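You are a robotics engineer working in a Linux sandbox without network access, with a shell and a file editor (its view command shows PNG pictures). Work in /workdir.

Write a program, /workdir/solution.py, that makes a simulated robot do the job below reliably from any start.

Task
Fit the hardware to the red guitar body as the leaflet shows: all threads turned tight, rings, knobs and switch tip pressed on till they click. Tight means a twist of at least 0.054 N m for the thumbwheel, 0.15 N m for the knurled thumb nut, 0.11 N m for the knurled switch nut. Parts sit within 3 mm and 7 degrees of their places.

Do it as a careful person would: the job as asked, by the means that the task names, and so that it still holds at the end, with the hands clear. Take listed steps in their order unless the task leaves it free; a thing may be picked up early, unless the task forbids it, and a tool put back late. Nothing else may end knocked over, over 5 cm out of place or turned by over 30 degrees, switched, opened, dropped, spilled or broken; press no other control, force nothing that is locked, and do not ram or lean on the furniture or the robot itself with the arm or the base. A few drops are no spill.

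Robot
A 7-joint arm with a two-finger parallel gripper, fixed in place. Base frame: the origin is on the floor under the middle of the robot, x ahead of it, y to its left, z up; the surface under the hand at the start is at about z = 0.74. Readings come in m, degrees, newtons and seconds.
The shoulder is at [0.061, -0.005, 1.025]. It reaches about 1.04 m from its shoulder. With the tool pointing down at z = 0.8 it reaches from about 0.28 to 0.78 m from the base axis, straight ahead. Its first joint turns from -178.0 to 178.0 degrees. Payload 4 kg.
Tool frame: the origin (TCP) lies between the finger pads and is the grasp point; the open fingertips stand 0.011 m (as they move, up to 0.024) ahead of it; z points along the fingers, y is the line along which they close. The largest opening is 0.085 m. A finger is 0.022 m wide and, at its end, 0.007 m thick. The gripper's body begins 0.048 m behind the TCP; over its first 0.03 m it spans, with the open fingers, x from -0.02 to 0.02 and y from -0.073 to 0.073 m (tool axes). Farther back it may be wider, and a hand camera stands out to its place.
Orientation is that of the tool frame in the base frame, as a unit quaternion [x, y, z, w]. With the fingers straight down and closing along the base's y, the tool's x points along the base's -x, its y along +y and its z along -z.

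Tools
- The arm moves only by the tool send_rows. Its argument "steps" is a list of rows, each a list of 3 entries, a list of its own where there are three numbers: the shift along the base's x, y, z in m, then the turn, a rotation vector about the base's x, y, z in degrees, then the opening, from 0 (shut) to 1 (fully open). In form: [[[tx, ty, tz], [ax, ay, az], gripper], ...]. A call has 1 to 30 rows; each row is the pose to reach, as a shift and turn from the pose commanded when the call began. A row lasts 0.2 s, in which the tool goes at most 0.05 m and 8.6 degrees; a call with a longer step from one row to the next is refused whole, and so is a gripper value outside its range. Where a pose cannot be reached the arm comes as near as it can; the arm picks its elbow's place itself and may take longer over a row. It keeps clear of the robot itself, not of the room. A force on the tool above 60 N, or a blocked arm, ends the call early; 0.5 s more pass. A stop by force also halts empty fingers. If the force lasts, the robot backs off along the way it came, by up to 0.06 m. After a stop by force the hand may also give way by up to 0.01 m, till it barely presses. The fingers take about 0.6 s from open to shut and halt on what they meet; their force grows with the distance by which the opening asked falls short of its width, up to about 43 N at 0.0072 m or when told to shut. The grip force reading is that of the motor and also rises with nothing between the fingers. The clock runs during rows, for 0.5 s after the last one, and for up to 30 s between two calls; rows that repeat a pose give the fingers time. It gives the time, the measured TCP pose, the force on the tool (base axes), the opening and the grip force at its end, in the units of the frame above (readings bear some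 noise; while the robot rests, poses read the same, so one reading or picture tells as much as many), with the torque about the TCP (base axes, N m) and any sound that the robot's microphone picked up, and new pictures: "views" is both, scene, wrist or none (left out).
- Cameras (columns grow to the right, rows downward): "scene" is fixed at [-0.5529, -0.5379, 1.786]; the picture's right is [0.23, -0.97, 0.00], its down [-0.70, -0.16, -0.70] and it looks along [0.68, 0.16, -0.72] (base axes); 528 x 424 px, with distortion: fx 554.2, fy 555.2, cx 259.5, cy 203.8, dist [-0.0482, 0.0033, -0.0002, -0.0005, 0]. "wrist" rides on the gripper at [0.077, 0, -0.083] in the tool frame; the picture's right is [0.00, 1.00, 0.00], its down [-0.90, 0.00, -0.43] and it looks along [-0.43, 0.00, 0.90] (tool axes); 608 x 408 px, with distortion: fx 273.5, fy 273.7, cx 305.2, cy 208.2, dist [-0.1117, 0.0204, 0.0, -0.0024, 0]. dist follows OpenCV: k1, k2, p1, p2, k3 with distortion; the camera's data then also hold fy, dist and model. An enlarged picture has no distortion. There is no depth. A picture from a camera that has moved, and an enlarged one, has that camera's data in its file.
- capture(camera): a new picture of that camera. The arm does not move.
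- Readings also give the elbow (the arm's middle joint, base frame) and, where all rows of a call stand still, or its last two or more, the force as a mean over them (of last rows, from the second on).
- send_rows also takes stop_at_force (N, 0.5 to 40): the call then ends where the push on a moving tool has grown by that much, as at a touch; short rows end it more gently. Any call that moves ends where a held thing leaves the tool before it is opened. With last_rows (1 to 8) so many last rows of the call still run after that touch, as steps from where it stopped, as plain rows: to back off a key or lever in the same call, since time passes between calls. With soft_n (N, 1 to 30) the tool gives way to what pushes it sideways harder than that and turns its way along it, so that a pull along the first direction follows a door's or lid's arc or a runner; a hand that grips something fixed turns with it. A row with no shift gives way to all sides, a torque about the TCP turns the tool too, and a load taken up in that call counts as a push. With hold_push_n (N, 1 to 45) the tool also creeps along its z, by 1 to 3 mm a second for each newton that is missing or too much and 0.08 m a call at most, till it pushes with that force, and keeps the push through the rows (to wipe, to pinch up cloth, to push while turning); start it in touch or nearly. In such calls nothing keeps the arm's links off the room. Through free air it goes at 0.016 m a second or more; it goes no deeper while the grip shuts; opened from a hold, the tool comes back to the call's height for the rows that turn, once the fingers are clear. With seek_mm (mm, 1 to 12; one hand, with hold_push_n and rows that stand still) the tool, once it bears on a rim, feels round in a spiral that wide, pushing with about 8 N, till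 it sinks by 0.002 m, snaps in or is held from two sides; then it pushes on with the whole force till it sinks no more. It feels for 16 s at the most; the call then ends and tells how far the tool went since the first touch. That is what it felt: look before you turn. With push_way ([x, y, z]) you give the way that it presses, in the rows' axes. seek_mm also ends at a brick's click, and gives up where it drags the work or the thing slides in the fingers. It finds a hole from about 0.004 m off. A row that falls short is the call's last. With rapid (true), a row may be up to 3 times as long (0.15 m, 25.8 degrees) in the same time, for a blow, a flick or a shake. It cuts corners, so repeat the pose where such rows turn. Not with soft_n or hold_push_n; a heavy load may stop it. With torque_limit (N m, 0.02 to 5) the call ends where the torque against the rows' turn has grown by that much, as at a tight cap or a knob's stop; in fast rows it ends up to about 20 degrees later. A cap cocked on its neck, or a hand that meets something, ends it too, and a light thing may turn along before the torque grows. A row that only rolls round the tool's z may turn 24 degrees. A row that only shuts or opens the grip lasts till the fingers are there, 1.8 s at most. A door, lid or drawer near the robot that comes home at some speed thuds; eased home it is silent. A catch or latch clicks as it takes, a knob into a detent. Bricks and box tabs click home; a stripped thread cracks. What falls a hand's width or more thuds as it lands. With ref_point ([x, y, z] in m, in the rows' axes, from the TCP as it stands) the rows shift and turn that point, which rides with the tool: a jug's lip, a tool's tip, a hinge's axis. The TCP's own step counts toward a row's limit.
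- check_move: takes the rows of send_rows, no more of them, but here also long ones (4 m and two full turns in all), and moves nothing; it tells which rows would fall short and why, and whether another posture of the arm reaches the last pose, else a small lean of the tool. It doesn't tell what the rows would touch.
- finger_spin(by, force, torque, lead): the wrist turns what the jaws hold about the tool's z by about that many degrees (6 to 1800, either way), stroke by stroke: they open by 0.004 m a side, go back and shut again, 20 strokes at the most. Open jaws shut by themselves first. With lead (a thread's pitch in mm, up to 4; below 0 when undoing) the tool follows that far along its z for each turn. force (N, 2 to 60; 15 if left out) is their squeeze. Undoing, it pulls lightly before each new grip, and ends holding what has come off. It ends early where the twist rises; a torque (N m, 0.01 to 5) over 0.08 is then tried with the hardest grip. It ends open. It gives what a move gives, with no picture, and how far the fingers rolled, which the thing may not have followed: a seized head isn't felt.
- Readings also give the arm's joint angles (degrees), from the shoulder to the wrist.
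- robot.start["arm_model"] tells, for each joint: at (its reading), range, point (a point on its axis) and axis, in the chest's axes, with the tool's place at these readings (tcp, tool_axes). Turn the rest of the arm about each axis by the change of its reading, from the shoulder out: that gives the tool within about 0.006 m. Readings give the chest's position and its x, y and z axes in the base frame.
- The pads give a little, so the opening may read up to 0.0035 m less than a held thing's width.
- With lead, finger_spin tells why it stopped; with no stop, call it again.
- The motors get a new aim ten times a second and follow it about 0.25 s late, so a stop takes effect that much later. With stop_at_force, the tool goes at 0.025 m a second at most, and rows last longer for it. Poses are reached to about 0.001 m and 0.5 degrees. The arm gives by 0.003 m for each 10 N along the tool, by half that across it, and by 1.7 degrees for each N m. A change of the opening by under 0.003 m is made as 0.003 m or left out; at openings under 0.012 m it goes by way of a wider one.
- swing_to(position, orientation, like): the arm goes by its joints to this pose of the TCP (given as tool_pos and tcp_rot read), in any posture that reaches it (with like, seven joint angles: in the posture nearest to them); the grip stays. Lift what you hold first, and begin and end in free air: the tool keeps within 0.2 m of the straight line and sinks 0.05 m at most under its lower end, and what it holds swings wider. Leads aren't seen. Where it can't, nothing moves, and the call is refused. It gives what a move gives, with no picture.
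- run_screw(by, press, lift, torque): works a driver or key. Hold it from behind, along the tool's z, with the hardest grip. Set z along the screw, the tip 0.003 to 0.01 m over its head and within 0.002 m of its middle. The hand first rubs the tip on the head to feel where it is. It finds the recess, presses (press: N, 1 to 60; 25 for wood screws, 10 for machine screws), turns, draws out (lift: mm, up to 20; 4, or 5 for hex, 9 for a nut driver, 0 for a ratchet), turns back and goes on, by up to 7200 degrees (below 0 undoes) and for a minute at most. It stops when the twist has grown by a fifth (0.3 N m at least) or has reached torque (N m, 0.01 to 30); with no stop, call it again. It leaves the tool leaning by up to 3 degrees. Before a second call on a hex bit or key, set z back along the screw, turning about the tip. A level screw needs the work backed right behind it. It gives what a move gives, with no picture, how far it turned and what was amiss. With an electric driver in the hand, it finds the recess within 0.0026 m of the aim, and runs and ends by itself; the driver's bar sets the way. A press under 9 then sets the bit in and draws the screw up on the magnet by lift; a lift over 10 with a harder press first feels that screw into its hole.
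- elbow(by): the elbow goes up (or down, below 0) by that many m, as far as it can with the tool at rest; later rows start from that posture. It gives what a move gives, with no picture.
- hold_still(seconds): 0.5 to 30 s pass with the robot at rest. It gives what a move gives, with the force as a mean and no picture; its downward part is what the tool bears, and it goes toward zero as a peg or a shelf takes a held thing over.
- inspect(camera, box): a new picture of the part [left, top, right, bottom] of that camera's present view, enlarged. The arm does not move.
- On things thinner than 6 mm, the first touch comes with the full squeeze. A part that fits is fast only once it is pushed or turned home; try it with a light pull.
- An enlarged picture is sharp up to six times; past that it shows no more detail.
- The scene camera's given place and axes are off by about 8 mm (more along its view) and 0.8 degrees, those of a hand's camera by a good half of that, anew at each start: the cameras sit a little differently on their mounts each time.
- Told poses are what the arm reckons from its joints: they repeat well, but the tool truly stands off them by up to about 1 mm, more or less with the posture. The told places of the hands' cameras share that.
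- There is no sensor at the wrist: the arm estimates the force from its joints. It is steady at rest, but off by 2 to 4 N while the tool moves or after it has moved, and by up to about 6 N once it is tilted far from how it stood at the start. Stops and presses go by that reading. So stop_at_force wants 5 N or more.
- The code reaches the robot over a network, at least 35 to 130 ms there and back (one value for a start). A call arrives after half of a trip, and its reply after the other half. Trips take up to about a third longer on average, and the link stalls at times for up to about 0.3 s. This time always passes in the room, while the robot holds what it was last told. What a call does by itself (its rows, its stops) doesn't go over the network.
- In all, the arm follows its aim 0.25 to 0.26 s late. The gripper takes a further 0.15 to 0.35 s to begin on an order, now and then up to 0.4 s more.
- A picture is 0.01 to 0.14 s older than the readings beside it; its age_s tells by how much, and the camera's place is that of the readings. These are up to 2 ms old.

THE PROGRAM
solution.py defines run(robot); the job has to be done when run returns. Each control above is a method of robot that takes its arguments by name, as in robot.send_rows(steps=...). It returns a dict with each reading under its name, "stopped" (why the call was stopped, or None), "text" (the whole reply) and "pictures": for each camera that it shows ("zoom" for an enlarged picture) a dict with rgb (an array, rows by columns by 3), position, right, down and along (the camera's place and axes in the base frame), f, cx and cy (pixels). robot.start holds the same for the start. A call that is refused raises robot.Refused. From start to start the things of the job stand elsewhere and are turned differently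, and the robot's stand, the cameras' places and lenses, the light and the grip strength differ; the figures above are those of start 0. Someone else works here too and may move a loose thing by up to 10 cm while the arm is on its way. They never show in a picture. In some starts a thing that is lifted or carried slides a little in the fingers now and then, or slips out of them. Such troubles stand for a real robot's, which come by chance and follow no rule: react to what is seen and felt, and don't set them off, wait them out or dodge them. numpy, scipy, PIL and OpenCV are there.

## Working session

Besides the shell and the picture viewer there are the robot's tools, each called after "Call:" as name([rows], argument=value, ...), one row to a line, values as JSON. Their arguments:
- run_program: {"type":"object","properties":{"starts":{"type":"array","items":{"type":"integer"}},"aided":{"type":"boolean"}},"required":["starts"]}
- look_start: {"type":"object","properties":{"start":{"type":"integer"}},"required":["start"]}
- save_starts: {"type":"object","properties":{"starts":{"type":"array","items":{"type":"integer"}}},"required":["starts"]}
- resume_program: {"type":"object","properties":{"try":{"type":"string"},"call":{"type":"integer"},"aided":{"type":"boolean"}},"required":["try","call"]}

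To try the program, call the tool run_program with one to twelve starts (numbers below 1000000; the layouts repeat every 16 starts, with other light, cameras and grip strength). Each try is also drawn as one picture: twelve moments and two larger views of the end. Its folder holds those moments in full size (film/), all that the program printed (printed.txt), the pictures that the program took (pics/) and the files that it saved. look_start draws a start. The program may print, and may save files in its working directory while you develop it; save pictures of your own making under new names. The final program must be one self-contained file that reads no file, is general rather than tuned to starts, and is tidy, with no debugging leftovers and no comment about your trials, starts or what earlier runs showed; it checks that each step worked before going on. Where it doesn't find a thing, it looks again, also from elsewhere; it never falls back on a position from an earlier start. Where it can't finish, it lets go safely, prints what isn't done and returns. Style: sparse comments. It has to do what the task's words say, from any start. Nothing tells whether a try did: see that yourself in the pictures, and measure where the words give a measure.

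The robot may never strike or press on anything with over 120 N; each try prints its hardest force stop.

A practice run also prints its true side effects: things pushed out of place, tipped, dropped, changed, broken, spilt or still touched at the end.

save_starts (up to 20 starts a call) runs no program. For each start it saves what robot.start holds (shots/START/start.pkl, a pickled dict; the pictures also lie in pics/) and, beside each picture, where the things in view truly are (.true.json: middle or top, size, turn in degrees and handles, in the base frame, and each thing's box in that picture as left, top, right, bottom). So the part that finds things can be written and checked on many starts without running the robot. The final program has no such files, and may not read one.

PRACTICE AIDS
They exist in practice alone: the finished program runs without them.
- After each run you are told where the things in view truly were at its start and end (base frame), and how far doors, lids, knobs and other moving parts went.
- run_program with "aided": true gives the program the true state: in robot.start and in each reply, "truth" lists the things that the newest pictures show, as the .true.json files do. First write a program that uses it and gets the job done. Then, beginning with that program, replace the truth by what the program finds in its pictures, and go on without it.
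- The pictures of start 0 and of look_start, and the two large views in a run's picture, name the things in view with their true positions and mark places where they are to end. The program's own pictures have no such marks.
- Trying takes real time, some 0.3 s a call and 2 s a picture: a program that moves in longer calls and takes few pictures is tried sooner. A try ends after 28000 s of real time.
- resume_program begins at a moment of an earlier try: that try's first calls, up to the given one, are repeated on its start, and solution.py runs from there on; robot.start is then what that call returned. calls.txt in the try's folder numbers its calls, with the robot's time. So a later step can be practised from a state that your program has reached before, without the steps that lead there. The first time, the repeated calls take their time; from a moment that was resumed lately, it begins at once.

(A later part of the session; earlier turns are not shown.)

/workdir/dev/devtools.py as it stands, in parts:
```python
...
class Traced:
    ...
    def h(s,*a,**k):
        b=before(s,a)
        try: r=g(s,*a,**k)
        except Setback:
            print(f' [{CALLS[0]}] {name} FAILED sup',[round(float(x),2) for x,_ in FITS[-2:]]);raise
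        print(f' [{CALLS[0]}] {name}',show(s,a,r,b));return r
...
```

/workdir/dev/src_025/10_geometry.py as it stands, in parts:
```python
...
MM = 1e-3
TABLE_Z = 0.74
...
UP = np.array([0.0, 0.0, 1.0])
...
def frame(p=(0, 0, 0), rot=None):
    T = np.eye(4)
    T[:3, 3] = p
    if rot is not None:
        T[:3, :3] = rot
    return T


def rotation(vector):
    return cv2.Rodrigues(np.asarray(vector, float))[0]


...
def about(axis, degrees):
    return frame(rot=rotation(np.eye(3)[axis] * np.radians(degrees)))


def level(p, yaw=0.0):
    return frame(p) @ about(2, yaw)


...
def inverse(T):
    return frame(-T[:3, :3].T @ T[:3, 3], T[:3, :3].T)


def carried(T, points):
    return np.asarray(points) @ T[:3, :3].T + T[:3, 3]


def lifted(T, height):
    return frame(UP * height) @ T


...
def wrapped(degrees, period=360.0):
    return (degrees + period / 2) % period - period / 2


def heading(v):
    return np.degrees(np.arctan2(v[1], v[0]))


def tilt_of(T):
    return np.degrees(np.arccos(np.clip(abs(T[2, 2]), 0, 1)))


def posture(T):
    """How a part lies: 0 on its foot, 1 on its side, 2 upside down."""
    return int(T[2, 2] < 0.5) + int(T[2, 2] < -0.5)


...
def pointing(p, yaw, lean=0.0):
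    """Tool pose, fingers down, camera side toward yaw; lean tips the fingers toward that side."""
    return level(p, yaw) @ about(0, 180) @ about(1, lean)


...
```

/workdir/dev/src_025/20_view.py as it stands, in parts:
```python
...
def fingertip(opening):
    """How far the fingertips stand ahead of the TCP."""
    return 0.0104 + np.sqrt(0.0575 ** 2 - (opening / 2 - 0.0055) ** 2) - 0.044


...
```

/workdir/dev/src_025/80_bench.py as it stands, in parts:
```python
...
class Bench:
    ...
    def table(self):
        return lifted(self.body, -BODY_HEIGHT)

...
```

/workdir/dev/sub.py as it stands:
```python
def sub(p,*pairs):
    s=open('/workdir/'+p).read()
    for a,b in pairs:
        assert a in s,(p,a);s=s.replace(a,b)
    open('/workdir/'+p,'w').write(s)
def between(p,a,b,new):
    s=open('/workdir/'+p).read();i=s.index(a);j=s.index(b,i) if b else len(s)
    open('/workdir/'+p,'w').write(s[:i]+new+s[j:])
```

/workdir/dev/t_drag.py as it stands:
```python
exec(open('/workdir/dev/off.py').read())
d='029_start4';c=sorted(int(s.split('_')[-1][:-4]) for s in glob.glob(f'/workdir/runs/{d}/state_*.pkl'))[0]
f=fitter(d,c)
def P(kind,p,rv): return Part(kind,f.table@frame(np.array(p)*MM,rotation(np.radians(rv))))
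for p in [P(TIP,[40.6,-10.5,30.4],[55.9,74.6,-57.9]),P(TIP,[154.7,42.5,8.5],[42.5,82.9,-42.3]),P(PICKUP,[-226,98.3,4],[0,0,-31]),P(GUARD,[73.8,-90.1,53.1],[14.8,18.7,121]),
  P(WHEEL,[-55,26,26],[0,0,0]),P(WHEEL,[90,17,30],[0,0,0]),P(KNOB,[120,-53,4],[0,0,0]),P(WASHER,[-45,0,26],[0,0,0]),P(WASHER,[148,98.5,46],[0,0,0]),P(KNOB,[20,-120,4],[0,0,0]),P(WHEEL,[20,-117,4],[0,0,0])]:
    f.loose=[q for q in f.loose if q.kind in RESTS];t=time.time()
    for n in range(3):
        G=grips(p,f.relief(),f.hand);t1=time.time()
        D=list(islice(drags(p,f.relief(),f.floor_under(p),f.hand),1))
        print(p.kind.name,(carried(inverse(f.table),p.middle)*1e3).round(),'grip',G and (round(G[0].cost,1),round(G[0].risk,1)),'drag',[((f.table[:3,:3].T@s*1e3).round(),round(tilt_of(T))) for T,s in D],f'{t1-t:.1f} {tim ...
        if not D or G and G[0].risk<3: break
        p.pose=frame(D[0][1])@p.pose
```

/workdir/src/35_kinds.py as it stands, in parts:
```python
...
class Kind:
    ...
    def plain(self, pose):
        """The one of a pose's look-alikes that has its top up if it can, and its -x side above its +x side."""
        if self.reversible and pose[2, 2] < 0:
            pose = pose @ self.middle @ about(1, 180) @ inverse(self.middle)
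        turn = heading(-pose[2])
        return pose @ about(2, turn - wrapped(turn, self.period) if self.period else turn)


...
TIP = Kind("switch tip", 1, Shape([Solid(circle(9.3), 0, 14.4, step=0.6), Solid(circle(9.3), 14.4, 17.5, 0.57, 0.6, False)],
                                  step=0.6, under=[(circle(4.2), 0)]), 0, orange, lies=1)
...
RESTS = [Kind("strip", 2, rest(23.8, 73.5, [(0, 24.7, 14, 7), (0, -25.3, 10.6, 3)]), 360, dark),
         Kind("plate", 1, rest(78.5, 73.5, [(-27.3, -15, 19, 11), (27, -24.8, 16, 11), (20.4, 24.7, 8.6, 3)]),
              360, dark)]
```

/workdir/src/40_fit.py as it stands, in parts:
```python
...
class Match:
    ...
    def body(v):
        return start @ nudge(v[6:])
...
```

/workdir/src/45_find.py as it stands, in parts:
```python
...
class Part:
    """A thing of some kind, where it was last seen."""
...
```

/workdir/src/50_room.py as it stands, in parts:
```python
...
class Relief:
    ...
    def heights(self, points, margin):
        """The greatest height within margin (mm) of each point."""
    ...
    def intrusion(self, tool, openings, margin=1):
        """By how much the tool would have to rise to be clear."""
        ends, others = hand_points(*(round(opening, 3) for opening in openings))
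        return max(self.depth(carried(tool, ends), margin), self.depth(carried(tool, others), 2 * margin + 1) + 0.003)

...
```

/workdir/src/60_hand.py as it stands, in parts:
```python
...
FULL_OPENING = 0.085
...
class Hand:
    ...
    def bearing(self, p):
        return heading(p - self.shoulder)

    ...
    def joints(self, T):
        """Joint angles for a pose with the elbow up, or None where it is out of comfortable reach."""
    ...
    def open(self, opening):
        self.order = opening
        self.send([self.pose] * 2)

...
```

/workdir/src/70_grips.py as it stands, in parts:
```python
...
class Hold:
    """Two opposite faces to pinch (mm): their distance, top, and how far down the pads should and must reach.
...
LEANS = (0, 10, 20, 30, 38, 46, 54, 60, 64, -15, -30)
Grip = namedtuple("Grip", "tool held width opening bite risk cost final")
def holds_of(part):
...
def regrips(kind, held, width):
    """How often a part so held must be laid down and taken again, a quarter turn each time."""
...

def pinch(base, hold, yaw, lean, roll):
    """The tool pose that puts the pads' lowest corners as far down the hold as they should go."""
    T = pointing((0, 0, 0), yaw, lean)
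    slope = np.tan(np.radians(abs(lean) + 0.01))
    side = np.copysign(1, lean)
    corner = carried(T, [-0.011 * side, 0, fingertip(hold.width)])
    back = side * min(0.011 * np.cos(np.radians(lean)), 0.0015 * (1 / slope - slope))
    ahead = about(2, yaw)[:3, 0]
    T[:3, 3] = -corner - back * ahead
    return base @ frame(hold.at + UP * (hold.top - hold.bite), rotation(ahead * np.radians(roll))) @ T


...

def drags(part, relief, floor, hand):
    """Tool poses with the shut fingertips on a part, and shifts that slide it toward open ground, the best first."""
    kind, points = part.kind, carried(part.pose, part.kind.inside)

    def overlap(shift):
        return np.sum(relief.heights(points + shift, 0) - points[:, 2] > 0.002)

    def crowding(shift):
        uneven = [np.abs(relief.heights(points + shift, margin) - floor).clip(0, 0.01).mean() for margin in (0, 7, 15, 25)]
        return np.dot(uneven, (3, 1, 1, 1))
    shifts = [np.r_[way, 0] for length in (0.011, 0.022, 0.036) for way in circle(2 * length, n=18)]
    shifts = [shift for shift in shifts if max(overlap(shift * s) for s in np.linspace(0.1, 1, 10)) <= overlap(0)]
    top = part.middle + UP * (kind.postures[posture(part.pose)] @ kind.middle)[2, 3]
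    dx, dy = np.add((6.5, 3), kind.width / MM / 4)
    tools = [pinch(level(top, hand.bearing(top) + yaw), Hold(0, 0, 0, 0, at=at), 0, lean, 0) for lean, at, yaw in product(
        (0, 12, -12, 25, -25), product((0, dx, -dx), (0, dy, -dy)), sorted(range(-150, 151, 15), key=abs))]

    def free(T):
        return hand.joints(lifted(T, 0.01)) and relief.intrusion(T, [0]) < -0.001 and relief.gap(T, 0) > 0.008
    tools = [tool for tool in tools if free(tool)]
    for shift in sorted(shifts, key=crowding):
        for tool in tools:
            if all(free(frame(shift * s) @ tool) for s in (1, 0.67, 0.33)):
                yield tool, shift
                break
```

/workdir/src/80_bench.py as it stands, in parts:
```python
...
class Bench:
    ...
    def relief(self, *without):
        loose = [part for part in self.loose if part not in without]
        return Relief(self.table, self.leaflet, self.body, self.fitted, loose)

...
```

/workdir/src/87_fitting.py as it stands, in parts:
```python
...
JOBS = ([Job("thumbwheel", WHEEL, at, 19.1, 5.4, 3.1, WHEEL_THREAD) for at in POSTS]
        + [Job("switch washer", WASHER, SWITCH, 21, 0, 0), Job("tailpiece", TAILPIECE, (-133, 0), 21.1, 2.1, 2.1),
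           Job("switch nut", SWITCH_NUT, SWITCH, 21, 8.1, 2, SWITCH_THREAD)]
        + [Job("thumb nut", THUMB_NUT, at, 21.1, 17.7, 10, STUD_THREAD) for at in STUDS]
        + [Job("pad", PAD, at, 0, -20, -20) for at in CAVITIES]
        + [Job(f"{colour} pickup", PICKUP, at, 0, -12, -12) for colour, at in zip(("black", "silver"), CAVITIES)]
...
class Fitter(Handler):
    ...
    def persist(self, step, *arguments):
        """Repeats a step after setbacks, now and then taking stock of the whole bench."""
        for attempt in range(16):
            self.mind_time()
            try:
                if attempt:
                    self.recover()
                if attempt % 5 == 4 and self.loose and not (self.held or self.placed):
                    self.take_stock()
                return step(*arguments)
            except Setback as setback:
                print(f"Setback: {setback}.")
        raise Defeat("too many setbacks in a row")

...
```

```bash
cd /workdir; python3 - <<'E'
exec(open('dev/sub.py').read())
between('src/70_grips.py',"def pinch(base","def drags(",'''def pinch(base, hold, yaw, lean, roll=0, slide=0.0):
    """The tool pose that puts the pads' lowest corners as far down the hold as they should go."""
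    T = pointing((0, 0, 0), yaw, lean)
    slope = np.tan(np.radians(abs(lean) + 0.01))
    side = np.copysign(1, lean)
    corner = carried(T, [-0.011 * side, 0, fingertip(hold.width)])
    back = side * min(0.011 * np.cos(np.radians(lean)), 0.0015 * (1 / slope - slope))
    ahead = about(2, yaw)[:3, 0]
    T[:3, 3] = -corner - (back + slide) * ahead
    return base @ frame(hold.at + UP * (hold.top - hold.bite), rotation(ahead * np.radians(roll))) @ T


def stances(hold, outward, awkward):
    """Yaws and leans of the tool for a hold, with the skew, roll and slide that make a grip awkward."""
    if hold.way is None:
        yaws, skews, rolls = outward + np.arange(-150, 151, 5 if awkward else 10), [0], [0, 11, -11]
    else:
        yaws, skews, rolls = (hold.way + 90, hold.way - 90), [0, 13, -13, 25, -25, 35, -35], [0, 11, -11, 22, -22, 33, -33]
    if not awkward:
        return product(yaws, LEANS, [0], [0], [0])
    rolls = rolls if hold.top > hold.width / 3 else [0]
    return [*product(yaws, LEANS, skews, rolls, [0]), *product(yaws, (0, 10), skews, rolls, (-0.007, 0.007))]


def grips(part, relief, hand, awkward=False):
    """The ways to take hold of a part where it lies, the best first; awkward ones only if there are no others."""
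    kind, down = part.kind, about(0, 180)
    base = part.pose @ inverse(kind.postures[posture(part.pose)])
    outward = hand.bearing(part.middle)
    found = []
    for hold in holds_of(part):
        for yaw, lean, skew, roll, slide in stances(hold, outward - heading(base[:3, 0]), awkward):
            span = hold.width / np.cos(np.radians(skew)) + 0.022 * np.tan(np.radians(abs(skew)))
            span += hold.top * np.sin(np.radians(abs(roll)))
            tool = pinch(base, hold, yaw + skew, lean, roll, slide)
            if (span > FULL_OPENING - 0.005 or tilt_of(tool) > 65 or abs(tool[2, 1]) > (0.55 if awkward else 0.3)
                    or not hand.joints(lifted(tool, 0.01))):
                continue
            for gap, margin, penalty in ((0.011, 3, 0), (0.008, 2, 1), (0.005, 1, 3)):
                opening = min(span + gap, FULL_OPENING)
                rise = max(0.0, relief.intrusion(tool, (hold.width, opening), margin) + 0.0004)
                bite = hold.bite - rise
                if bite >= hold.least and relief.gap(tool, opening) > (4 * margin - 2) * MM:
                    risk = penalty + 3 * awkward + 4 * (rise / max(hold.bite - hold.least, 0.002)) ** 2
                    # Upright pads ride up on an edge that they barely reach; their corners catch it.
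                    ideal = abs(abs(lean) - 25) / 4 if bite < 0.0028 else tilt_of(tool) / 20
                    cost = (risk + ideal + rise / hold.bite + 8 * abs(tool[2, 1]) + (abs(skew) + abs(roll) / 2) / 6
                            + 40 * np.linalg.norm(hold.at) + 200 * abs(slide)
                            + abs(wrapped(heading(tool[:3, 0]) - outward)) / 120)
                    held = inverse(lifted(pinch(base, hold, yaw, lean, 0, slide), rise)) @ part.pose
                    held = down @ kind.plain(down @ held)
                    final = hold.final and not (skew or roll) and -held[2, 2] > np.cos(np.radians(hold.slant + 0.5))
                    cost += 0 if final else 7 * regrips(kind, held, hold.width)
                    found.append(Grip(lifted(tool, rise), held, hold.width, opening, bite, risk, cost, final))
                    break
    if found or awkward:
        return sorted(found, key=lambda grip: grip.cost)
    return grips(part, relief, hand, awkward=True)


''')
sub('src/70_grips.py',("    shifts = [np.r_[way, 0] for length in (0.011, 0.022, 0.036) for way","    lengths = [0.011] if posture(part.pose) == 1 and not kind.period else [0.011, 0.022, 0.036]\n    shifts = [np.r_[way, 0] for length in lengths for way"),
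("Hold(0, 0, 0, 0, at=at), 0, lean, 0) for","Hold(0, 0, 0, 0, at=at), 0, lean) for"))
sub('src/87_fitting.py',("for attempt in range(16):","for attempt in range(30):"))
E
cat > dev/t_cover.py <<'E'
exec(open('/workdir/dev/t_drag.py').read().split('for p in [P(')[0])
cv2.setNumThreads(1);rnd=np.random.default_rng(int(sys.argv[1]));f.loose=[q for q in f.loose if q.kind in RESTS]
def stage(n): f.fitted=[Part(j.kind,f.body@j.seat) for j in JOBS[:n]];return f.relief()
for name in sys.argv[2:]:
    n=max(i for i,j in enumerate(JOBS) if j.name==name);kind=JOBS[n].kind;R=stage(n);res=[];t=time.time()
    while len(res)<30:
        lying=kind.postures[rnd.choice([0,1,1] if kind is TIP else [0,0,1,2][:4-kind.reversible] if kind.height>.009 else [0])]
        T=f.table@level([rnd.uniform(-.24,.2),rnd.uniform(-.175,.14),0],rnd.uniform(0,360))@lying;pts=carried(T,kind.inside);h=R.heights(pts,0)
        if np.ptp(h)>.0005 or (R.heights(pts,4).max()-h.max())<.003: continue
        p=Part(kind,lifted(T,h.max()-TABLE_Z));G=grips(p,R,f.hand)
        r='g' if G and G[0].risk<3 else 'a' if G else 'd' if list(islice(drags(p,R,h.max(),f.hand),1)) else '-'
        res.append(r)
        if r=='-': print('   none',name,(carried(inverse(f.body),p.middle)*1e3).round(),posture(p.pose))
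    print(name,{k:res.count(k) for k in 'gad-'},f'{time.time()-t:.0f}s',flush=True)
E
(timeout 500 python3 dev/t_cover.py 1 "switch tip" "thumbwheel" "switch nut" & timeout 500 python3 dev/t_cover.py 2 "gold knob" "thumb nut" bridge; wait)
```

```text
   none gold knob [127. -54. -36.] 0
gold knob {'g': 11, 'a': 17, 'd': 1, '-': 1} 26s
   none switch tip [127. -62. -33.] 0
   none switch tip [140. -52. -37.] 1
switch tip {'g': 8, 'a': 13, 'd': 7, '-': 2} 59s
   none thumb nut [127. -52. -37.] 0
thumb nut {'g': 4, 'a': 17, 'd': 8, '-': 1} 50s
thumbwheel {'g': 14, 'a': 13, 'd': 3, '-': 0} 17s
bridge {'g': 26, 'a': 4, 'd': 0, '-': 0} 2s
switch nut {'g': 16, 'a': 12, 'd': 2, '-': 0} 30s
```

```bash
cd /workdir && wc -l src/*.py && ls dev
```

```text
   140 src/10_geometry.py
    97 src/20_view.py
   110 src/30_shapes.py
   110 src/35_kinds.py
   177 src/40_fit.py
   129 src/45_find.py
   147 src/47_hunt.py
    95 src/50_room.py
   203 src/60_hand.py
   169 src/70_grips.py
   248 src/80_bench.py
   213 src/85_handling.py
   313 src/87_fitting.py
    17 src/90_run.py
  2168 total
_lim.py
_state.py
bench.py
devtools.py
drops.sh
e1.py
e10.py
e11.py
e12.py
e13.py
e15.py
e2.py
e3.py
e4.py
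e5.py
e6.py
e7.py
e8.py
e9.py
fit0.py
fixstart.py
geo.py
hunts.py
lib0.py
m1.py
m2.py
m3.py
m4.py
m5.py
m6.py
m7.py
mkcases.py
mkres.py
off.py
p.sh
q.sh
show.py
src_022
src_025
sub.py
sum.sh
t_body.py
t_carve.py
t_case.py
t_col.py
t_cover.py
t_dims.py
t_drag.py
t_find.py
t_fit.py
t_grips.py
t_h18.py
t_hind.py
t_hunt.py
t_hunt2.py
t_leaf.py
t_near.py
t_out.py
t_pole.py
t_post.py
t_reach.py
t_rest.py
t_room.py
t_route.py
t_shapes.py
t_tip.py
t_top.py
t_top2.py
t_tp.py
t_v.py
t_w6.py
t_x.py
tile.py
v1.py
v2.py
v3.py
```

```bash
cd /workdir && cat src/85_handling.py
```

```text
# ---------------------------------------------------------------- picking up and setting down

TOPPLE_GAP = 0.024


class Handler(Bench):
    """Picks parts up and lays them down."""

    def watch(self, part):
        """Corrects a loose part's pose from a close look."""
        view = self.view_of(part.pose, part.kind)
        part.views = part.views[-2:] + [view]
        pose = fit_part(part.views, part.kind, part.pose, self.floor_under(part), 0.06)
        upright = frame(UP * part.kind.height / 2, pose[:3, :3].T)
        pose = refine([view], part.kind.shape, pose, (0.6, 0.6, 0.01, 0.01, 0.01, 0.01), upright)
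        afloat = (len(part.views) < 3 and not part.kind.perch
                  and self.relief(part).depth(carried(pose, part.kind.inside), 3) < -0.003)
        if afloat or support([view], part.kind.shape, pose) < 0.5:
            raise self.lost(part, "is not where it was")
        part.pose = pose

    def study(self, part):
        """Looks from two sides at a part that may have slid askew on its rest."""
        if part.kind in (WHEEL, WASHER) and not part.views:
            for yaw in (-60, 60):
                self.travel(self.viewpoint(part.middle, 0.2, yaw, -5))
                self.watch(part)

    def best_grip(self, part):
        """The best grip that the arm can get to and that has not failed before."""
        def cost(grip):
            return grip.cost + 4 * sum(alike(grip.tool, T, 0.01, 15) for T in self.failed_grips)
        options = sorted(grips(part, self.relief(part), self.hand), key=cost)[:30]
        grip = next((grip for grip in options if self.can_enter(grip.tool)), None)
        if (grip is None or self.fumbles >= 3) and len(part.views) > 2 and self.drag(part):
            raise self.lost(part, "had to be dragged to a better place")
        if grip is None:
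            raise self.lost(part, "cannot be gripped where it seems to lie")
        return grip

    def can_enter(self, tool):
        return self.hand.keeps_clear(self.hand.within_reach(tool @ frame(-0.045 * UP)), tool)

    def drag(self, part):
        """Slides a part under the fingertips to where there is more room; tells whether there was a way."""
        hand, self.fumbles = self.hand, 0
        for tool, shift in islice(drags(part, self.relief(part), self.floor_under(part), hand), 8):
            if self.can_enter(tool):
                hand.order = 0.0
                self.travel(hand.within_reach(tool @ frame(-0.035 * UP)))
                hand.settle(tool @ frame(-0.012 * UP))
                hand.line(tool @ frame(0.012 * UP), 0.001, stop_at_force=6)
                hand.send([hand.pose] * 4, hold_push_n=6, push_way=[0, 0, -1])
                hand.line(frame(shift) @ hand.pose, 0.002, hold_push_n=6, push_way=[0, 0, -1], stop_at_force=12)
                hand.line(hand.within_reach(hand.pose @ frame(-0.04 * UP)), 0.01)
                part.pose = frame(shift) @ part.pose
                return True
        return False

    def neighbour_to_move(self, part):
        """A loose part that is too close for a safe grip on this one, if there is any."""
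        def risk(target, *gone):
            return min((grip.risk for grip in grips(target, self.relief(target, *gone), self.hand)), default=99)
        near = sorted((other for other in self.loose if other is not part and other.kind not in RESTS
                       and part.gap_to(other) < 0.04), key=part.gap_to)
        worry = risk(part) if near else 0
        if worry >= 2 and risk(part, *near) <= worry - 2:
            return min((other for other in near if risk(other) < worry), key=lambda other: risk(part, other), default=None)

    def approach(self, part):
        """Comes close to a part, looking on the way, till the best grip holds good."""
        hand = self.hand
        self.study(part)
        for looks in range(5):
            self.grip = self.best_grip(part)
            start = self.grip.tool @ frame(-0.045 * UP)
            if looks and alike(start, hand.pose, 0.008, 11.5):
                break
            hand.order = self.grip.opening
            self.travel(hand.within_reach(start))
            self.watch(part)
        return self.grip

    def grasp(self, part, grip):
        hand = self.hand
        hand.order = grip.opening
        self.fumbles += 1
        hand.line(grip.tool @ frame(-0.028 * UP), rest=2)
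        hand.line(grip.tool, 0.003, stop_at_force=8)
        if apart(hand.pose, grip.tool) > 0.0025:
            hand.line(hand.pose @ frame(-0.02 * UP))
            raise self.lost(part, "has something in the fingers' way")
        if grip.bite < 0.0035 and hand.lower(lifted(grip.tool, -0.006)) > 0.0008:
            hand.line(lifted(hand.pose, fingertip(grip.width) - fingertip(grip.opening) - 0.0008))
        elif abs(hand.pose[2, 3] - grip.tool[2, 3]) > 0.0005:
            hand.line(grip.tool, 0.001, rest=2, stop_at_force=8)
        hand.open(max(0.0, grip.width - 0.009))
        if not -0.004 < hand.width - grip.width < 0.003:
            raise self.lost(part, "was not gripped")
        self.loose.remove(part)
        miss = inverse(hand.pose) @ grip.tool
        part.pose, part.views = nudge(np.r_[miss[:3, 3], rotvec(miss)] * (1, 0, 1, 0, 1, 0)) @ grip.held, []
        self.held = part
        if hand.line(hand.within_reach(lifted(hand.pose, 0.016)), 0.004, stop_at_force=15):
            raise self.lost(part, "did not come up")
        self.feel_hold()
        self.fumbles = 0

    @property
    def slipped(self):
        return self.held and self.hand.width < min(self.hand.order + 0.002, self.grip.width - 0.004)

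    def feel_hold(self):
        if self.slipped:
            raise self.lost(self.held, "has slipped out of the fingers")

    def spoiled(self, why):
        """Marks the grip as one to be changed, and gives the setback to raise."""
        self.grip = self.grip._replace(final=False)
        return Setback(f"the {self.held.kind.name} {why}")

    def check_hold(self):
        """Measures how the part sits between the fingers: as it was taken, or sunk, or shifted in any way."""
        self.feel_hold()
        part, shape = self.held, self.held.kind.shape
        view = self.view_of(self.hand.pose @ part.pose, part.kind, 0.006)
        axes = frame(UP * part.kind.height / 2, part.pose[:3, :3].T)
        guesses = [((0.5, 0.3, 0.01, 0.01, 0.01, 0.5), 0.1)]
        if tilt_of(part.pose) < 10:
            guesses += [((0.2, 0.3, 2, 0.01, 0.01, 0.5), 0.03), ((2, 0.3, 2, 2, 6, 2), 0.0)]
        fits = []
        for spread, odds in guesses:
            fit = refine([view], shape, view.tool @ part.pose, spread, axes)
            score, held = support([view], shape, fit), inverse(view.tool) @ fit
            if score > 0.5:
                fits.append((score + odds - 0.1 * max(0.0, abs(held[0, 3] - part.pose[0, 3]) / MM - 0.6), held))
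        if not fits:
            raise self.spoiled("sits askew in the fingers")
        part.pose = max(fits, key=lambda fit: fit[0])[1]

    def let_go(self, gap=0.008, back=0.03):
        hand = self.hand
        self.held = None
        hand.open(min(hand.width + gap, FULL_OPENING))
        hand.line(hand.within_reach(hand.pose @ frame(-back * UP)), 0.01)

    def strain(self, relief, tool, gap):
        """How awkward it is to let go at a pose, and by how much the fingers must stay above it."""
        hand = self.hand
        joints = hand.joints(lifted(tool, 0.035)) and hand.joints(tool)
        if not joints or relief.gap(tool, hand.width + gap, self.load) < 0.01:
            return np.inf, 0.0
        rise = max(0.0, relief.intrusion(tool, (hand.width, hand.width + gap), 2))
        return rise / 0.002 + abs(joints[6]) / 70 + abs(joints[4]) / 90, rise

    def resting_places(self, lying, surface, patches, margin):
        """Free poses for the held part on patches of a surface, the easiest first."""
        part, relief, places = self.held, self.relief(), []
        footprint = part.kind.inside * (1.1, 1.1, 1)
        for at, yaw in product(patches, range(0, 360, 15)):
            pose = surface @ level(np.r_[at, 0] * MM, yaw) @ lying
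            under, tool = carried(pose, footprint), pose @ inverse(part.pose)
            if np.abs(np.r_[relief.heights(under, 0), relief.heights(under, margin)] - surface[2, 3]).max() < MM:
                cost, rise = self.strain(relief, tool, 0.012)
                if cost < np.inf and rise < 0.005 and tool[2, 2] < -0.4:
                    places.append((cost, pose, rise))
        return [place[1:] for place in sorted(places, key=lambda place: place[0])]

    def brinks(self, lying):
        """Tool poses that let the held part fall into a posture on the body, the lower finger beyond the edge."""
        kind, relief, places = self.held.kind, self.relief(), []
        tool = toppling(kind, self.held.pose, lying)
        if tool is None:
            return []
        room = grid(np.linspace(-0.022, 0.022, 9), np.linspace(-0.008 - kind.length / 2, kind.length / 2, 23))
        for (point, way), turn, inset in product(zip(*along(BODY_OUTLINE, 0, 12)), (-15, 0, 15), (0.021, 0.016)):
            place = self.body @ level(point, heading(-way) + turn) @ frame([0, -inset, 0])
            heights = relief.heights(carried(place, room), 0) - self.body[2, 3]
            if heights.max() < MM and heights[room[..., 1] < 0.008].min() > -MM:
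                cost, rise = self.strain(relief, place @ tool, TOPPLE_GAP)
                if cost < np.inf and rise == 0:
                    places.append((cost - 100 * inset + abs(turn) / 30, place @ tool))
        return [tool for _, tool in sorted(places, key=lambda place: place[0])]

    def lay(self, tool, height, gap):
        """Lowers the held part till it touches, or to a height above a pose, and lets go."""
        self.travel(lifted(tool, height + 0.014))
        self.feel_hold()
        self.hand.lower(lifted(tool, height))
        self.let_go(gap)

    def set_aside(self):
        """Lays the held part down, the right way up if it can be, where it can be taken in a better grip."""
        part, relief = self.held, self.relief()
        grounds = [(self.body, FREE_PATCHES, 4), (self.table, TABLE_PATCHES, 13)][::-1 if part.hinders else 1]
        for turns_left, lying in enumerate(part.kind.preferred):
            places = self.resting_places(lying, *grounds[0]) or self.resting_places(lying, *grounds[1])
            if places:
                break
            for tool in self.brinks(lying)[:10]:
                if self.hand.keeps_clear(lifted(tool, 0.012)):
                    self.lay(tool, -0.003, TOPPLE_GAP)
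                    self.last_seen = carried(tool, part.middle)
                    return self.search(part.kind)
        else:
            raise Setback(f"there is no place to lay the {part.kind.name} down")
        pose, rise = next((place for place in places[:40] if any(
            grip.cost < 6 + 7 * turns_left for grip in grips(Part(part.kind, place[0]), relief, self.hand))), places[0])
        self.lay(pose @ inverse(part.pose), rise - 0.001, 0.01)
        part.pose, part.hinders = pose, False
        self.loose.append(part)
```

```bash
cd /workdir && cat src/87_fitting.py src/90_run.py
```

```text
# ---------------------------------------------------------------- the job

# The fingers turn a nut by sweep degrees a stroke, their tips so many mm above the body and offset from its axis.
Stroke = namedtuple("Stroke", "tips offset sweep")
Thread = namedtuple("Thread", "turns torque first last")
WHEEL_THREAD = Thread(3, 0.14, Stroke(1.8, 0, 210), Stroke(1.8, 0, 210))
SWITCH_THREAD = Thread(6, 0.2, Stroke(3.5, 0, 210), Stroke(3.5, 0, 210))
STUD_THREAD = Thread(6, 0.25, Stroke(18.2, 0, 210), Stroke(12.5, 3, 34))


class Job:
    """A part's place on the body; heights (mm) of the fitting's top, and of the part's foot when put on and when home."""

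    def __init__(self, name, kind, at, entry, rest, home, thread=None):
        self.name, self.kind, self.at, self.thread = name, kind, at, thread
        self.seat, self.depth, self.play = level(np.r_[at, home] * MM), (entry - home) * MM, (rest - home) * MM
        self.press = rest > home and not thread


JOBS = ([Job("thumbwheel", WHEEL, at, 19.1, 5.4, 3.1, WHEEL_THREAD) for at in POSTS]
        + [Job("switch washer", WASHER, SWITCH, 21, 0, 0), Job("tailpiece", TAILPIECE, (-133, 0), 21.1, 2.1, 2.1),
           Job("switch nut", SWITCH_NUT, SWITCH, 21, 8.1, 2, SWITCH_THREAD)]
        + [Job("thumb nut", THUMB_NUT, at, 21.1, 17.7, 10, STUD_THREAD) for at in STUDS]
        + [Job("pad", PAD, at, 0, -20, -20) for at in CAVITIES]
        + [Job(f"{colour} pickup", PICKUP, at, 0, -12, -12) for colour, at in zip(("black", "silver"), CAVITIES)]
        + [Job("ring", RING, at, 10, 1.6, 0) for at in CAVITIES]
        + [Job("pickguard", GUARD, (48.8, -73.3), 13.2, 7, 7), Job("bridge", BRIDGE, (-89, 0), 19.1, 8.1, 8.1),
           Job("switch tip", TIP, SWITCH, 21, 13.5, 12)]
        + [Job(f"{colour} knob", KNOB, at, 12.2, 3.8, 2.3) for colour, at in zip(("black", "black", "gold", "gold"), POTS)])


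class Fitter(Handler):
    """Fits the parts one by one."""

    def choose(self, job):
        """The easiest part to take among those that suit; the dark ones of a kind are fitted first."""
        while job.kind in self.missing:
            self.search(job.kind)
        wanted = sum(other.name == job.name for other in JOBS[len(self.fitted):])
        parts = sorted((part for part in self.loose if part.kind is job.kind), key=lambda part: part.colour[0])
        for part in parts:
            if apart(part.pose, self.body @ job.seat) < job.kind.radius + job.depth:
                return part
        return min(parts[:wanted], key=lambda part: -5 * part.on_body + min(
            (grip.cost for grip in grips(part, self.relief(part), self.hand)), default=99))

    def hindrance(self, job, part):
        """A loose part that must be moved before this one can be taken and fitted."""
        place = Part(job.kind, self.body @ job.seat)
        for other in self.loose:
            if other is not part and other.on_body and other.gap_to(place) < 0.022:
                return other
        self.study(part)
        return self.neighbour_to_move(part)

    def seat_under(self, job, part):
        """The job's seat, turned as the part is, if the part already lies on its fitting."""
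        seat, corners = self.body @ job.seat, job.kind.corners
        turn = heading((inverse(seat) @ part.pose)[:3, 0])
        seat = seat @ about(2, turn - wrapped(turn, job.kind.period) if job.kind.period else turn)
        off = carried(inverse(seat) @ part.pose, corners) - corners
        sunk = job.kind is PAD and np.abs(off[:, :2]).max() < 0.008 and part.middle[2] < self.body[2, 3]
        if sunk or np.abs(off[:, :2]).max() < 0.0018 and off[:, 2].max() < job.play + 0.0025:
            return seat

    def put_on(self, job):
        """Gets a suitable part onto its fitting, changing the grip as need be; tells whether it was not there yet."""
        for _ in range(10):
            if not self.held:
                part = self.choose(job)
                seat = self.seat_under(job, part)
                if seat is not None:
                    self.loose.remove(part)
                    self.placed, part.pose = part, seat
                    return False
                target = self.hindrance(job, part) or part
                target.hinders = target is not part
                self.grasp(target, self.approach(target))
                part.views = []
            if self.grip.final and not self.held.hinders:
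                seat = self.insert(job)
                if job.press and tilt_of(self.hand.pose) < 10:
                    self.press_on()
                self.placed = Part(job.kind, seat)
                self.let_go(0.007)
                return True
            self.failed_grips.append(self.grip.tool)
            self.set_aside()
        raise Setback(f"the {job.name} cannot be taken upright")

    def sight_body(self, at):
        """The body's pose as the fittings near a place show it from here."""
        def near(p):
            return np.hypot(*np.subtract(p, at)) < 60
        solids = sum((FITTINGS[place] for place in FITTINGS if near(place)), [])
        solids += [Solid(circle(job.kind.width / MM, *job.at), *(job.seat[2, 3] + np.r_[0, job.kind.height]) / MM)
                   for job in JOBS[:len(self.fitted)] if job.thread and near(job.at)]
        shape = Shape(solids, [rim for place, rim in RIMS.items() if near(place)])
        points = np.vstack([solid.corners for solid in shape.solids] + [p for p, _ in shape.marks])
        view = self.look(carried(self.body, padded(points, 0.006)))
        view.screens.append((self.held.kind.shape, view.tool @ self.held.pose))
        fits = [refine([view], shape, self.body, (doubt, doubt, 0.01, 0.01, 0.01, 0.01), frame(np.r_[at, 0] * MM))
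                for doubt in (0.6, 2.5)]
        score, body = max(((support([view], shape, fit) - 0.15 * i, fit) for i, fit in enumerate(fits)),
                          key=lambda fit: fit[0])
        if score > 0.55 and apart(body, self.body) > 0.0012:
            self.move_body(body)
        return body if score > 0.45 else self.body

    def insert(self, job):
        """Lowers the held part onto its fitting as far as it or the fingers will go; gives its seat."""
        hand, relief, part = self.hand, self.relief(), self.held

        def tool(body, turn, height=0.0):
            return lifted(body @ job.seat @ about(2, turn) @ inverse(part.pose), height)
        cost, turn = min((self.strain(relief, tool(self.body, turn), 0.008)[0], turn)
                         for turn in range(0, 360, job.kind.period or 10))
        if cost == np.inf:
            raise self.spoiled("cannot be brought to its place in this grip")
        above = tool(self.body, turn, job.depth + 0.014)
        aside = (-0.02, 0, 0) if job.kind.radius < 0.015 else (-0.03, job.kind.width / 2 + 0.018, 0)
        aside = frame(carried(level((0, 0, 0), heading(above[:3, 0])), aside)) @ above
        headroom = max(self.headroom(relief, T) for T in hand.path([aside, above]))
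        self.travel(lifted(aside, headroom))
        self.check_hold()
        body, relief = self.sight_body(job.at), self.relief()
        hand.line(tool(body, turn, job.depth + 0.014 + headroom))
        hand.settle(tool(body, turn, job.depth + 0.002))
        rise = max(-0.001, relief.intrusion(tool(body, turn), (hand.width, hand.width + 0.006)) + 0.0008)
        stop = max(rise, job.play)
        enough = stop + np.clip((job.depth - stop) / 2, 0.002, 0.003)
        self.feel_hold()
        hand.clicked = False
        height = rise + hand.lower(tool(body, turn, rise))
        for _ in range(3):
            if height > enough and job.kind is not PAD:
                hand.push(9, seek_mm=3)
                height = rise + hand.pose[2, 3] - tool(body, turn, rise)[2, 3]
        self.feel_hold()
        if height > enough and job.kind is not PAD:
            hand.line(tool(body, turn, job.depth + 0.01), 0.005)
            part.misses += 1
            raise Setback(f"the {job.name} did not go on") if part.misses % 2 else self.spoiled("does not go on")
        return body @ job.seat @ about(2, turn)

    def wring(self, job, tool):
        """Whether the nut bears its torque."""
        hand = self.hand
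        hand.settle(tool)
        outcome = hand.ask("finger_spin", by=14, torque=job.thread.torque, lead=0.05)
        hand.open(hand.order)
        return "rose to the torque" in str(outcome)

    def tighten(self, job, fresh):
        """Runs a nut down its thread in long strokes, then with the fingers deep beside it till it is tight."""
        hand, across = self.hand, self.body[:3, 1]
        turns, _, first, last = job.thread
        wide, shut = job.kind.width + 0.007, job.kind.width - 0.003

        def tool(stroke, turn):
            axis = np.r_[self.placed.pose[:2, 3], self.body[2, 3] + stroke.tips * MM + fingertip(job.kind.width)]
            return level(axis, turn) @ pointing(across * np.copysign(stroke.offset * MM, job.at[1]), heading(across))

        def turning(stroke, turn):
            now = wrapped(heading(hand.pose[:3, 0]) - heading(across))
            return [tool(stroke, a) for a in np.linspace(now, turn, 3 + int(abs(turn - now) / (8 if stroke.offset else 23)))]

        def twist(stroke, **limit):
            hand.roll(turning(stroke, stroke.sweep / 2), wide)
            return hand.roll(turning(stroke, -stroke.sweep / 2), shut, **limit)

        def get_round(stroke):
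            hand.order = wide
            self.travel(lifted(tool(stroke, 0), 0.025))
            hand.settle(lifted(tool(stroke, 0), 0.019))
            return hand.lower(tool(stroke, 0)) < 0.002
        left, tight = 360 * turns, False
        if not get_round(first if fresh else last):
            return False
        if fresh:
            for _ in range(int(0.8 * left / first.sweep)):
                twist(first)
                left -= first.sweep
            if first != last:
                hand.roll(turning(first, 0), wide)
                if not get_round(last):
                    return False
        for count in range(360 * turns // last.sweep + 15):
            if twist(last, torque_limit=0.33) or count >= left // last.sweep:
                turn = 6 + (10 if last.offset else 15) * (1 - count % 3)
                hand.roll(turning(last, turn), wide)
                tight = all(self.wring(job, tool(last, turn)) for _ in range(2))
                if tight:
                    break
        hand.line(lifted(hand.pose, 0.035), 0.01)
        hand.ask("elbow", by=0.2)
        return tight

    def press_on(self):
        for force in (25, 38):
            if not self.hand.clicked:
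                self.hand.lower(lifted(self.hand.pose, -(force + 10) * ARM_GIVE - 0.004), force)
        if not self.hand.clicked:
            self.hand.push(45)

    def touch(self, job, seat):
        """Sets the fingertips on a placed part; gives the tool's pose where it would be seated."""
        hand = self.hand
        hand.order = 0.041 * (job.kind is RING)
        tool = pointing(carried(seat, UP * job.kind.height) + UP * fingertip(hand.order), heading(self.body[:3, 1]))
        above = lifted(tool, max(0.025, job.depth + 0.008))
        self.travel(above)
        hand.settle(lifted(above, -0.006))
        hand.lower(lifted(tool, -0.004))
        return tool

    def press(self, job, seat):
        """Presses a part home with the fingertips."""
        tool = self.touch(job, seat)
        self.press_on()
        self.hand.line(lifted(tool, 0.035), 0.01)
        if not self.hand.clicked:
            raise Setback(f"the {job.name} did not click")

    def tamp(self, job, seat):
        """Whether a pad is felt on its cavity's floor, after pushes on its middle and its ends if need be."""
        hand = self.hand
        for y in (0, -0.022, 0.022, 0):
            tool = self.touch(job, seat @ frame([0, y, 0]))
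            if hand.pose[2, 3] > tool[2, 3] + 0.0012:
                hand.lower(lifted(tool, -0.004), 15)
            error = hand.pose[2, 3] - tool[2, 3]
            hand.line(lifted(tool, 0.045), 0.01)
            if y == 0 and not 0.002 < error < job.depth - 0.003:
                return abs(error) < 0.002
        return False

    def sits(self, job, leeway=0.0):
        """Whether the placed part is seen on its seat, or at most leeway above it."""
        for yaw in (0, 50, -50):
            if yaw > 0:
                self.check_body()
            seat = self.placed.pose
            if yaw:
                self.travel(self.viewpoint(seat[:3, 3], 0.19, yaw, 0))
            view = self.view_of(seat, job.kind, 0.012)
            view.screens.append((CAVITY_WALLS, self.body))
            pose = refine([view], job.kind.shape, lifted(seat, leeway / 2), (0.4, 0.4, 2.5, 1, 1, 0.5))
            x, y, z = carried(inverse(seat), pose[:3, 3])
            if (support([view], job.kind.shape, pose) > 0.6 and np.hypot(x, y) < 0.0025
                    and -0.003 < z < leeway + 0.0025 and tilt_of(pose) < 5):
                return True
        return False

    def fit(self, job):
        hand = self.hand
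        fresh = not self.placed and self.put_on(job)
        part, seen = self.placed, bool(self.placed.views)
        if job.press and not hand.clicked and (seen or self.sits(job, 0.005)):
            self.press(job, part.pose)
        fast = self.tighten(job, fresh) if job.thread else hand.clicked or not job.press
        if fast and job.kind is THUMB_NUT:
            self.check_body()
        done = fast and (self.tamp(job, part.pose) if job.kind is PAD else seen or self.sits(job))
        self.placed = None
        if not done:
            raise self.lost(part, "is not in its place")
        self.fitted.append(part)
        hand.clicked, self.failed_grips = False, []

    def recover(self):
        """Comes free after a setback."""
        hand = self.hand
        if self.grip:
            self.failed_grips.append(self.grip.tool)
        hand.unload()
        if self.slipped:
            print(f"Also, {self.lost(self.held, 'has slipped out of the fingers')}.")
        if self.held:
            hand.line(hand.within_reach(lifted(hand.pose, 0.01)), 0.01)
        else:
            self.let_go()
        if hand.flipped:
            hand.unflip()
        if self.loose and not self.held:
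            self.check_body()

    def persist(self, step, *arguments):
        """Repeats a step after setbacks, now and then taking stock of the whole bench."""
        for attempt in range(30):
            self.mind_time()
            try:
                if attempt:
                    self.recover()
                if attempt % 5 == 4 and self.loose and not (self.held or self.placed):
                    self.take_stock()
                return step(*arguments)
            except Setback as setback:
                print(f"Setback: {setback}.")
        raise Defeat("too many setbacks in a row")

    def withdraw(self):
        """Lays down what is still held and takes the hand away."""
        hand = self.hand
        if self.held:
            try:
                self.set_aside()
            except Setback:
                hand.line(lifted(hand.pose, -0.15), 0.005, stop_at_force=7)
                self.let_go()
        hand.line(hand.within_reach(lifted(hand.pose, 0.08)))


def run(robot):
    fitter = Fitter(robot)
    try:
        fitter.persist(fitter.find_body)
        fitter.persist(fitter.survey)
        for job in JOBS:
            fitter.persist(fitter.fit, job)
    except (Defeat, Setback) as trouble:
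        print(f"Giving up: {trouble}.")
    try:
        fitter.withdraw()
    except (Defeat, Setback) as trouble:
        print(f"The hand could not be withdrawn: {trouble}.")
    left = JOBS[len(fitter.fitted):]
    print("Not fitted: " + ", ".join(job.name for job in left) if left else "All the hardware is fitted.")
```

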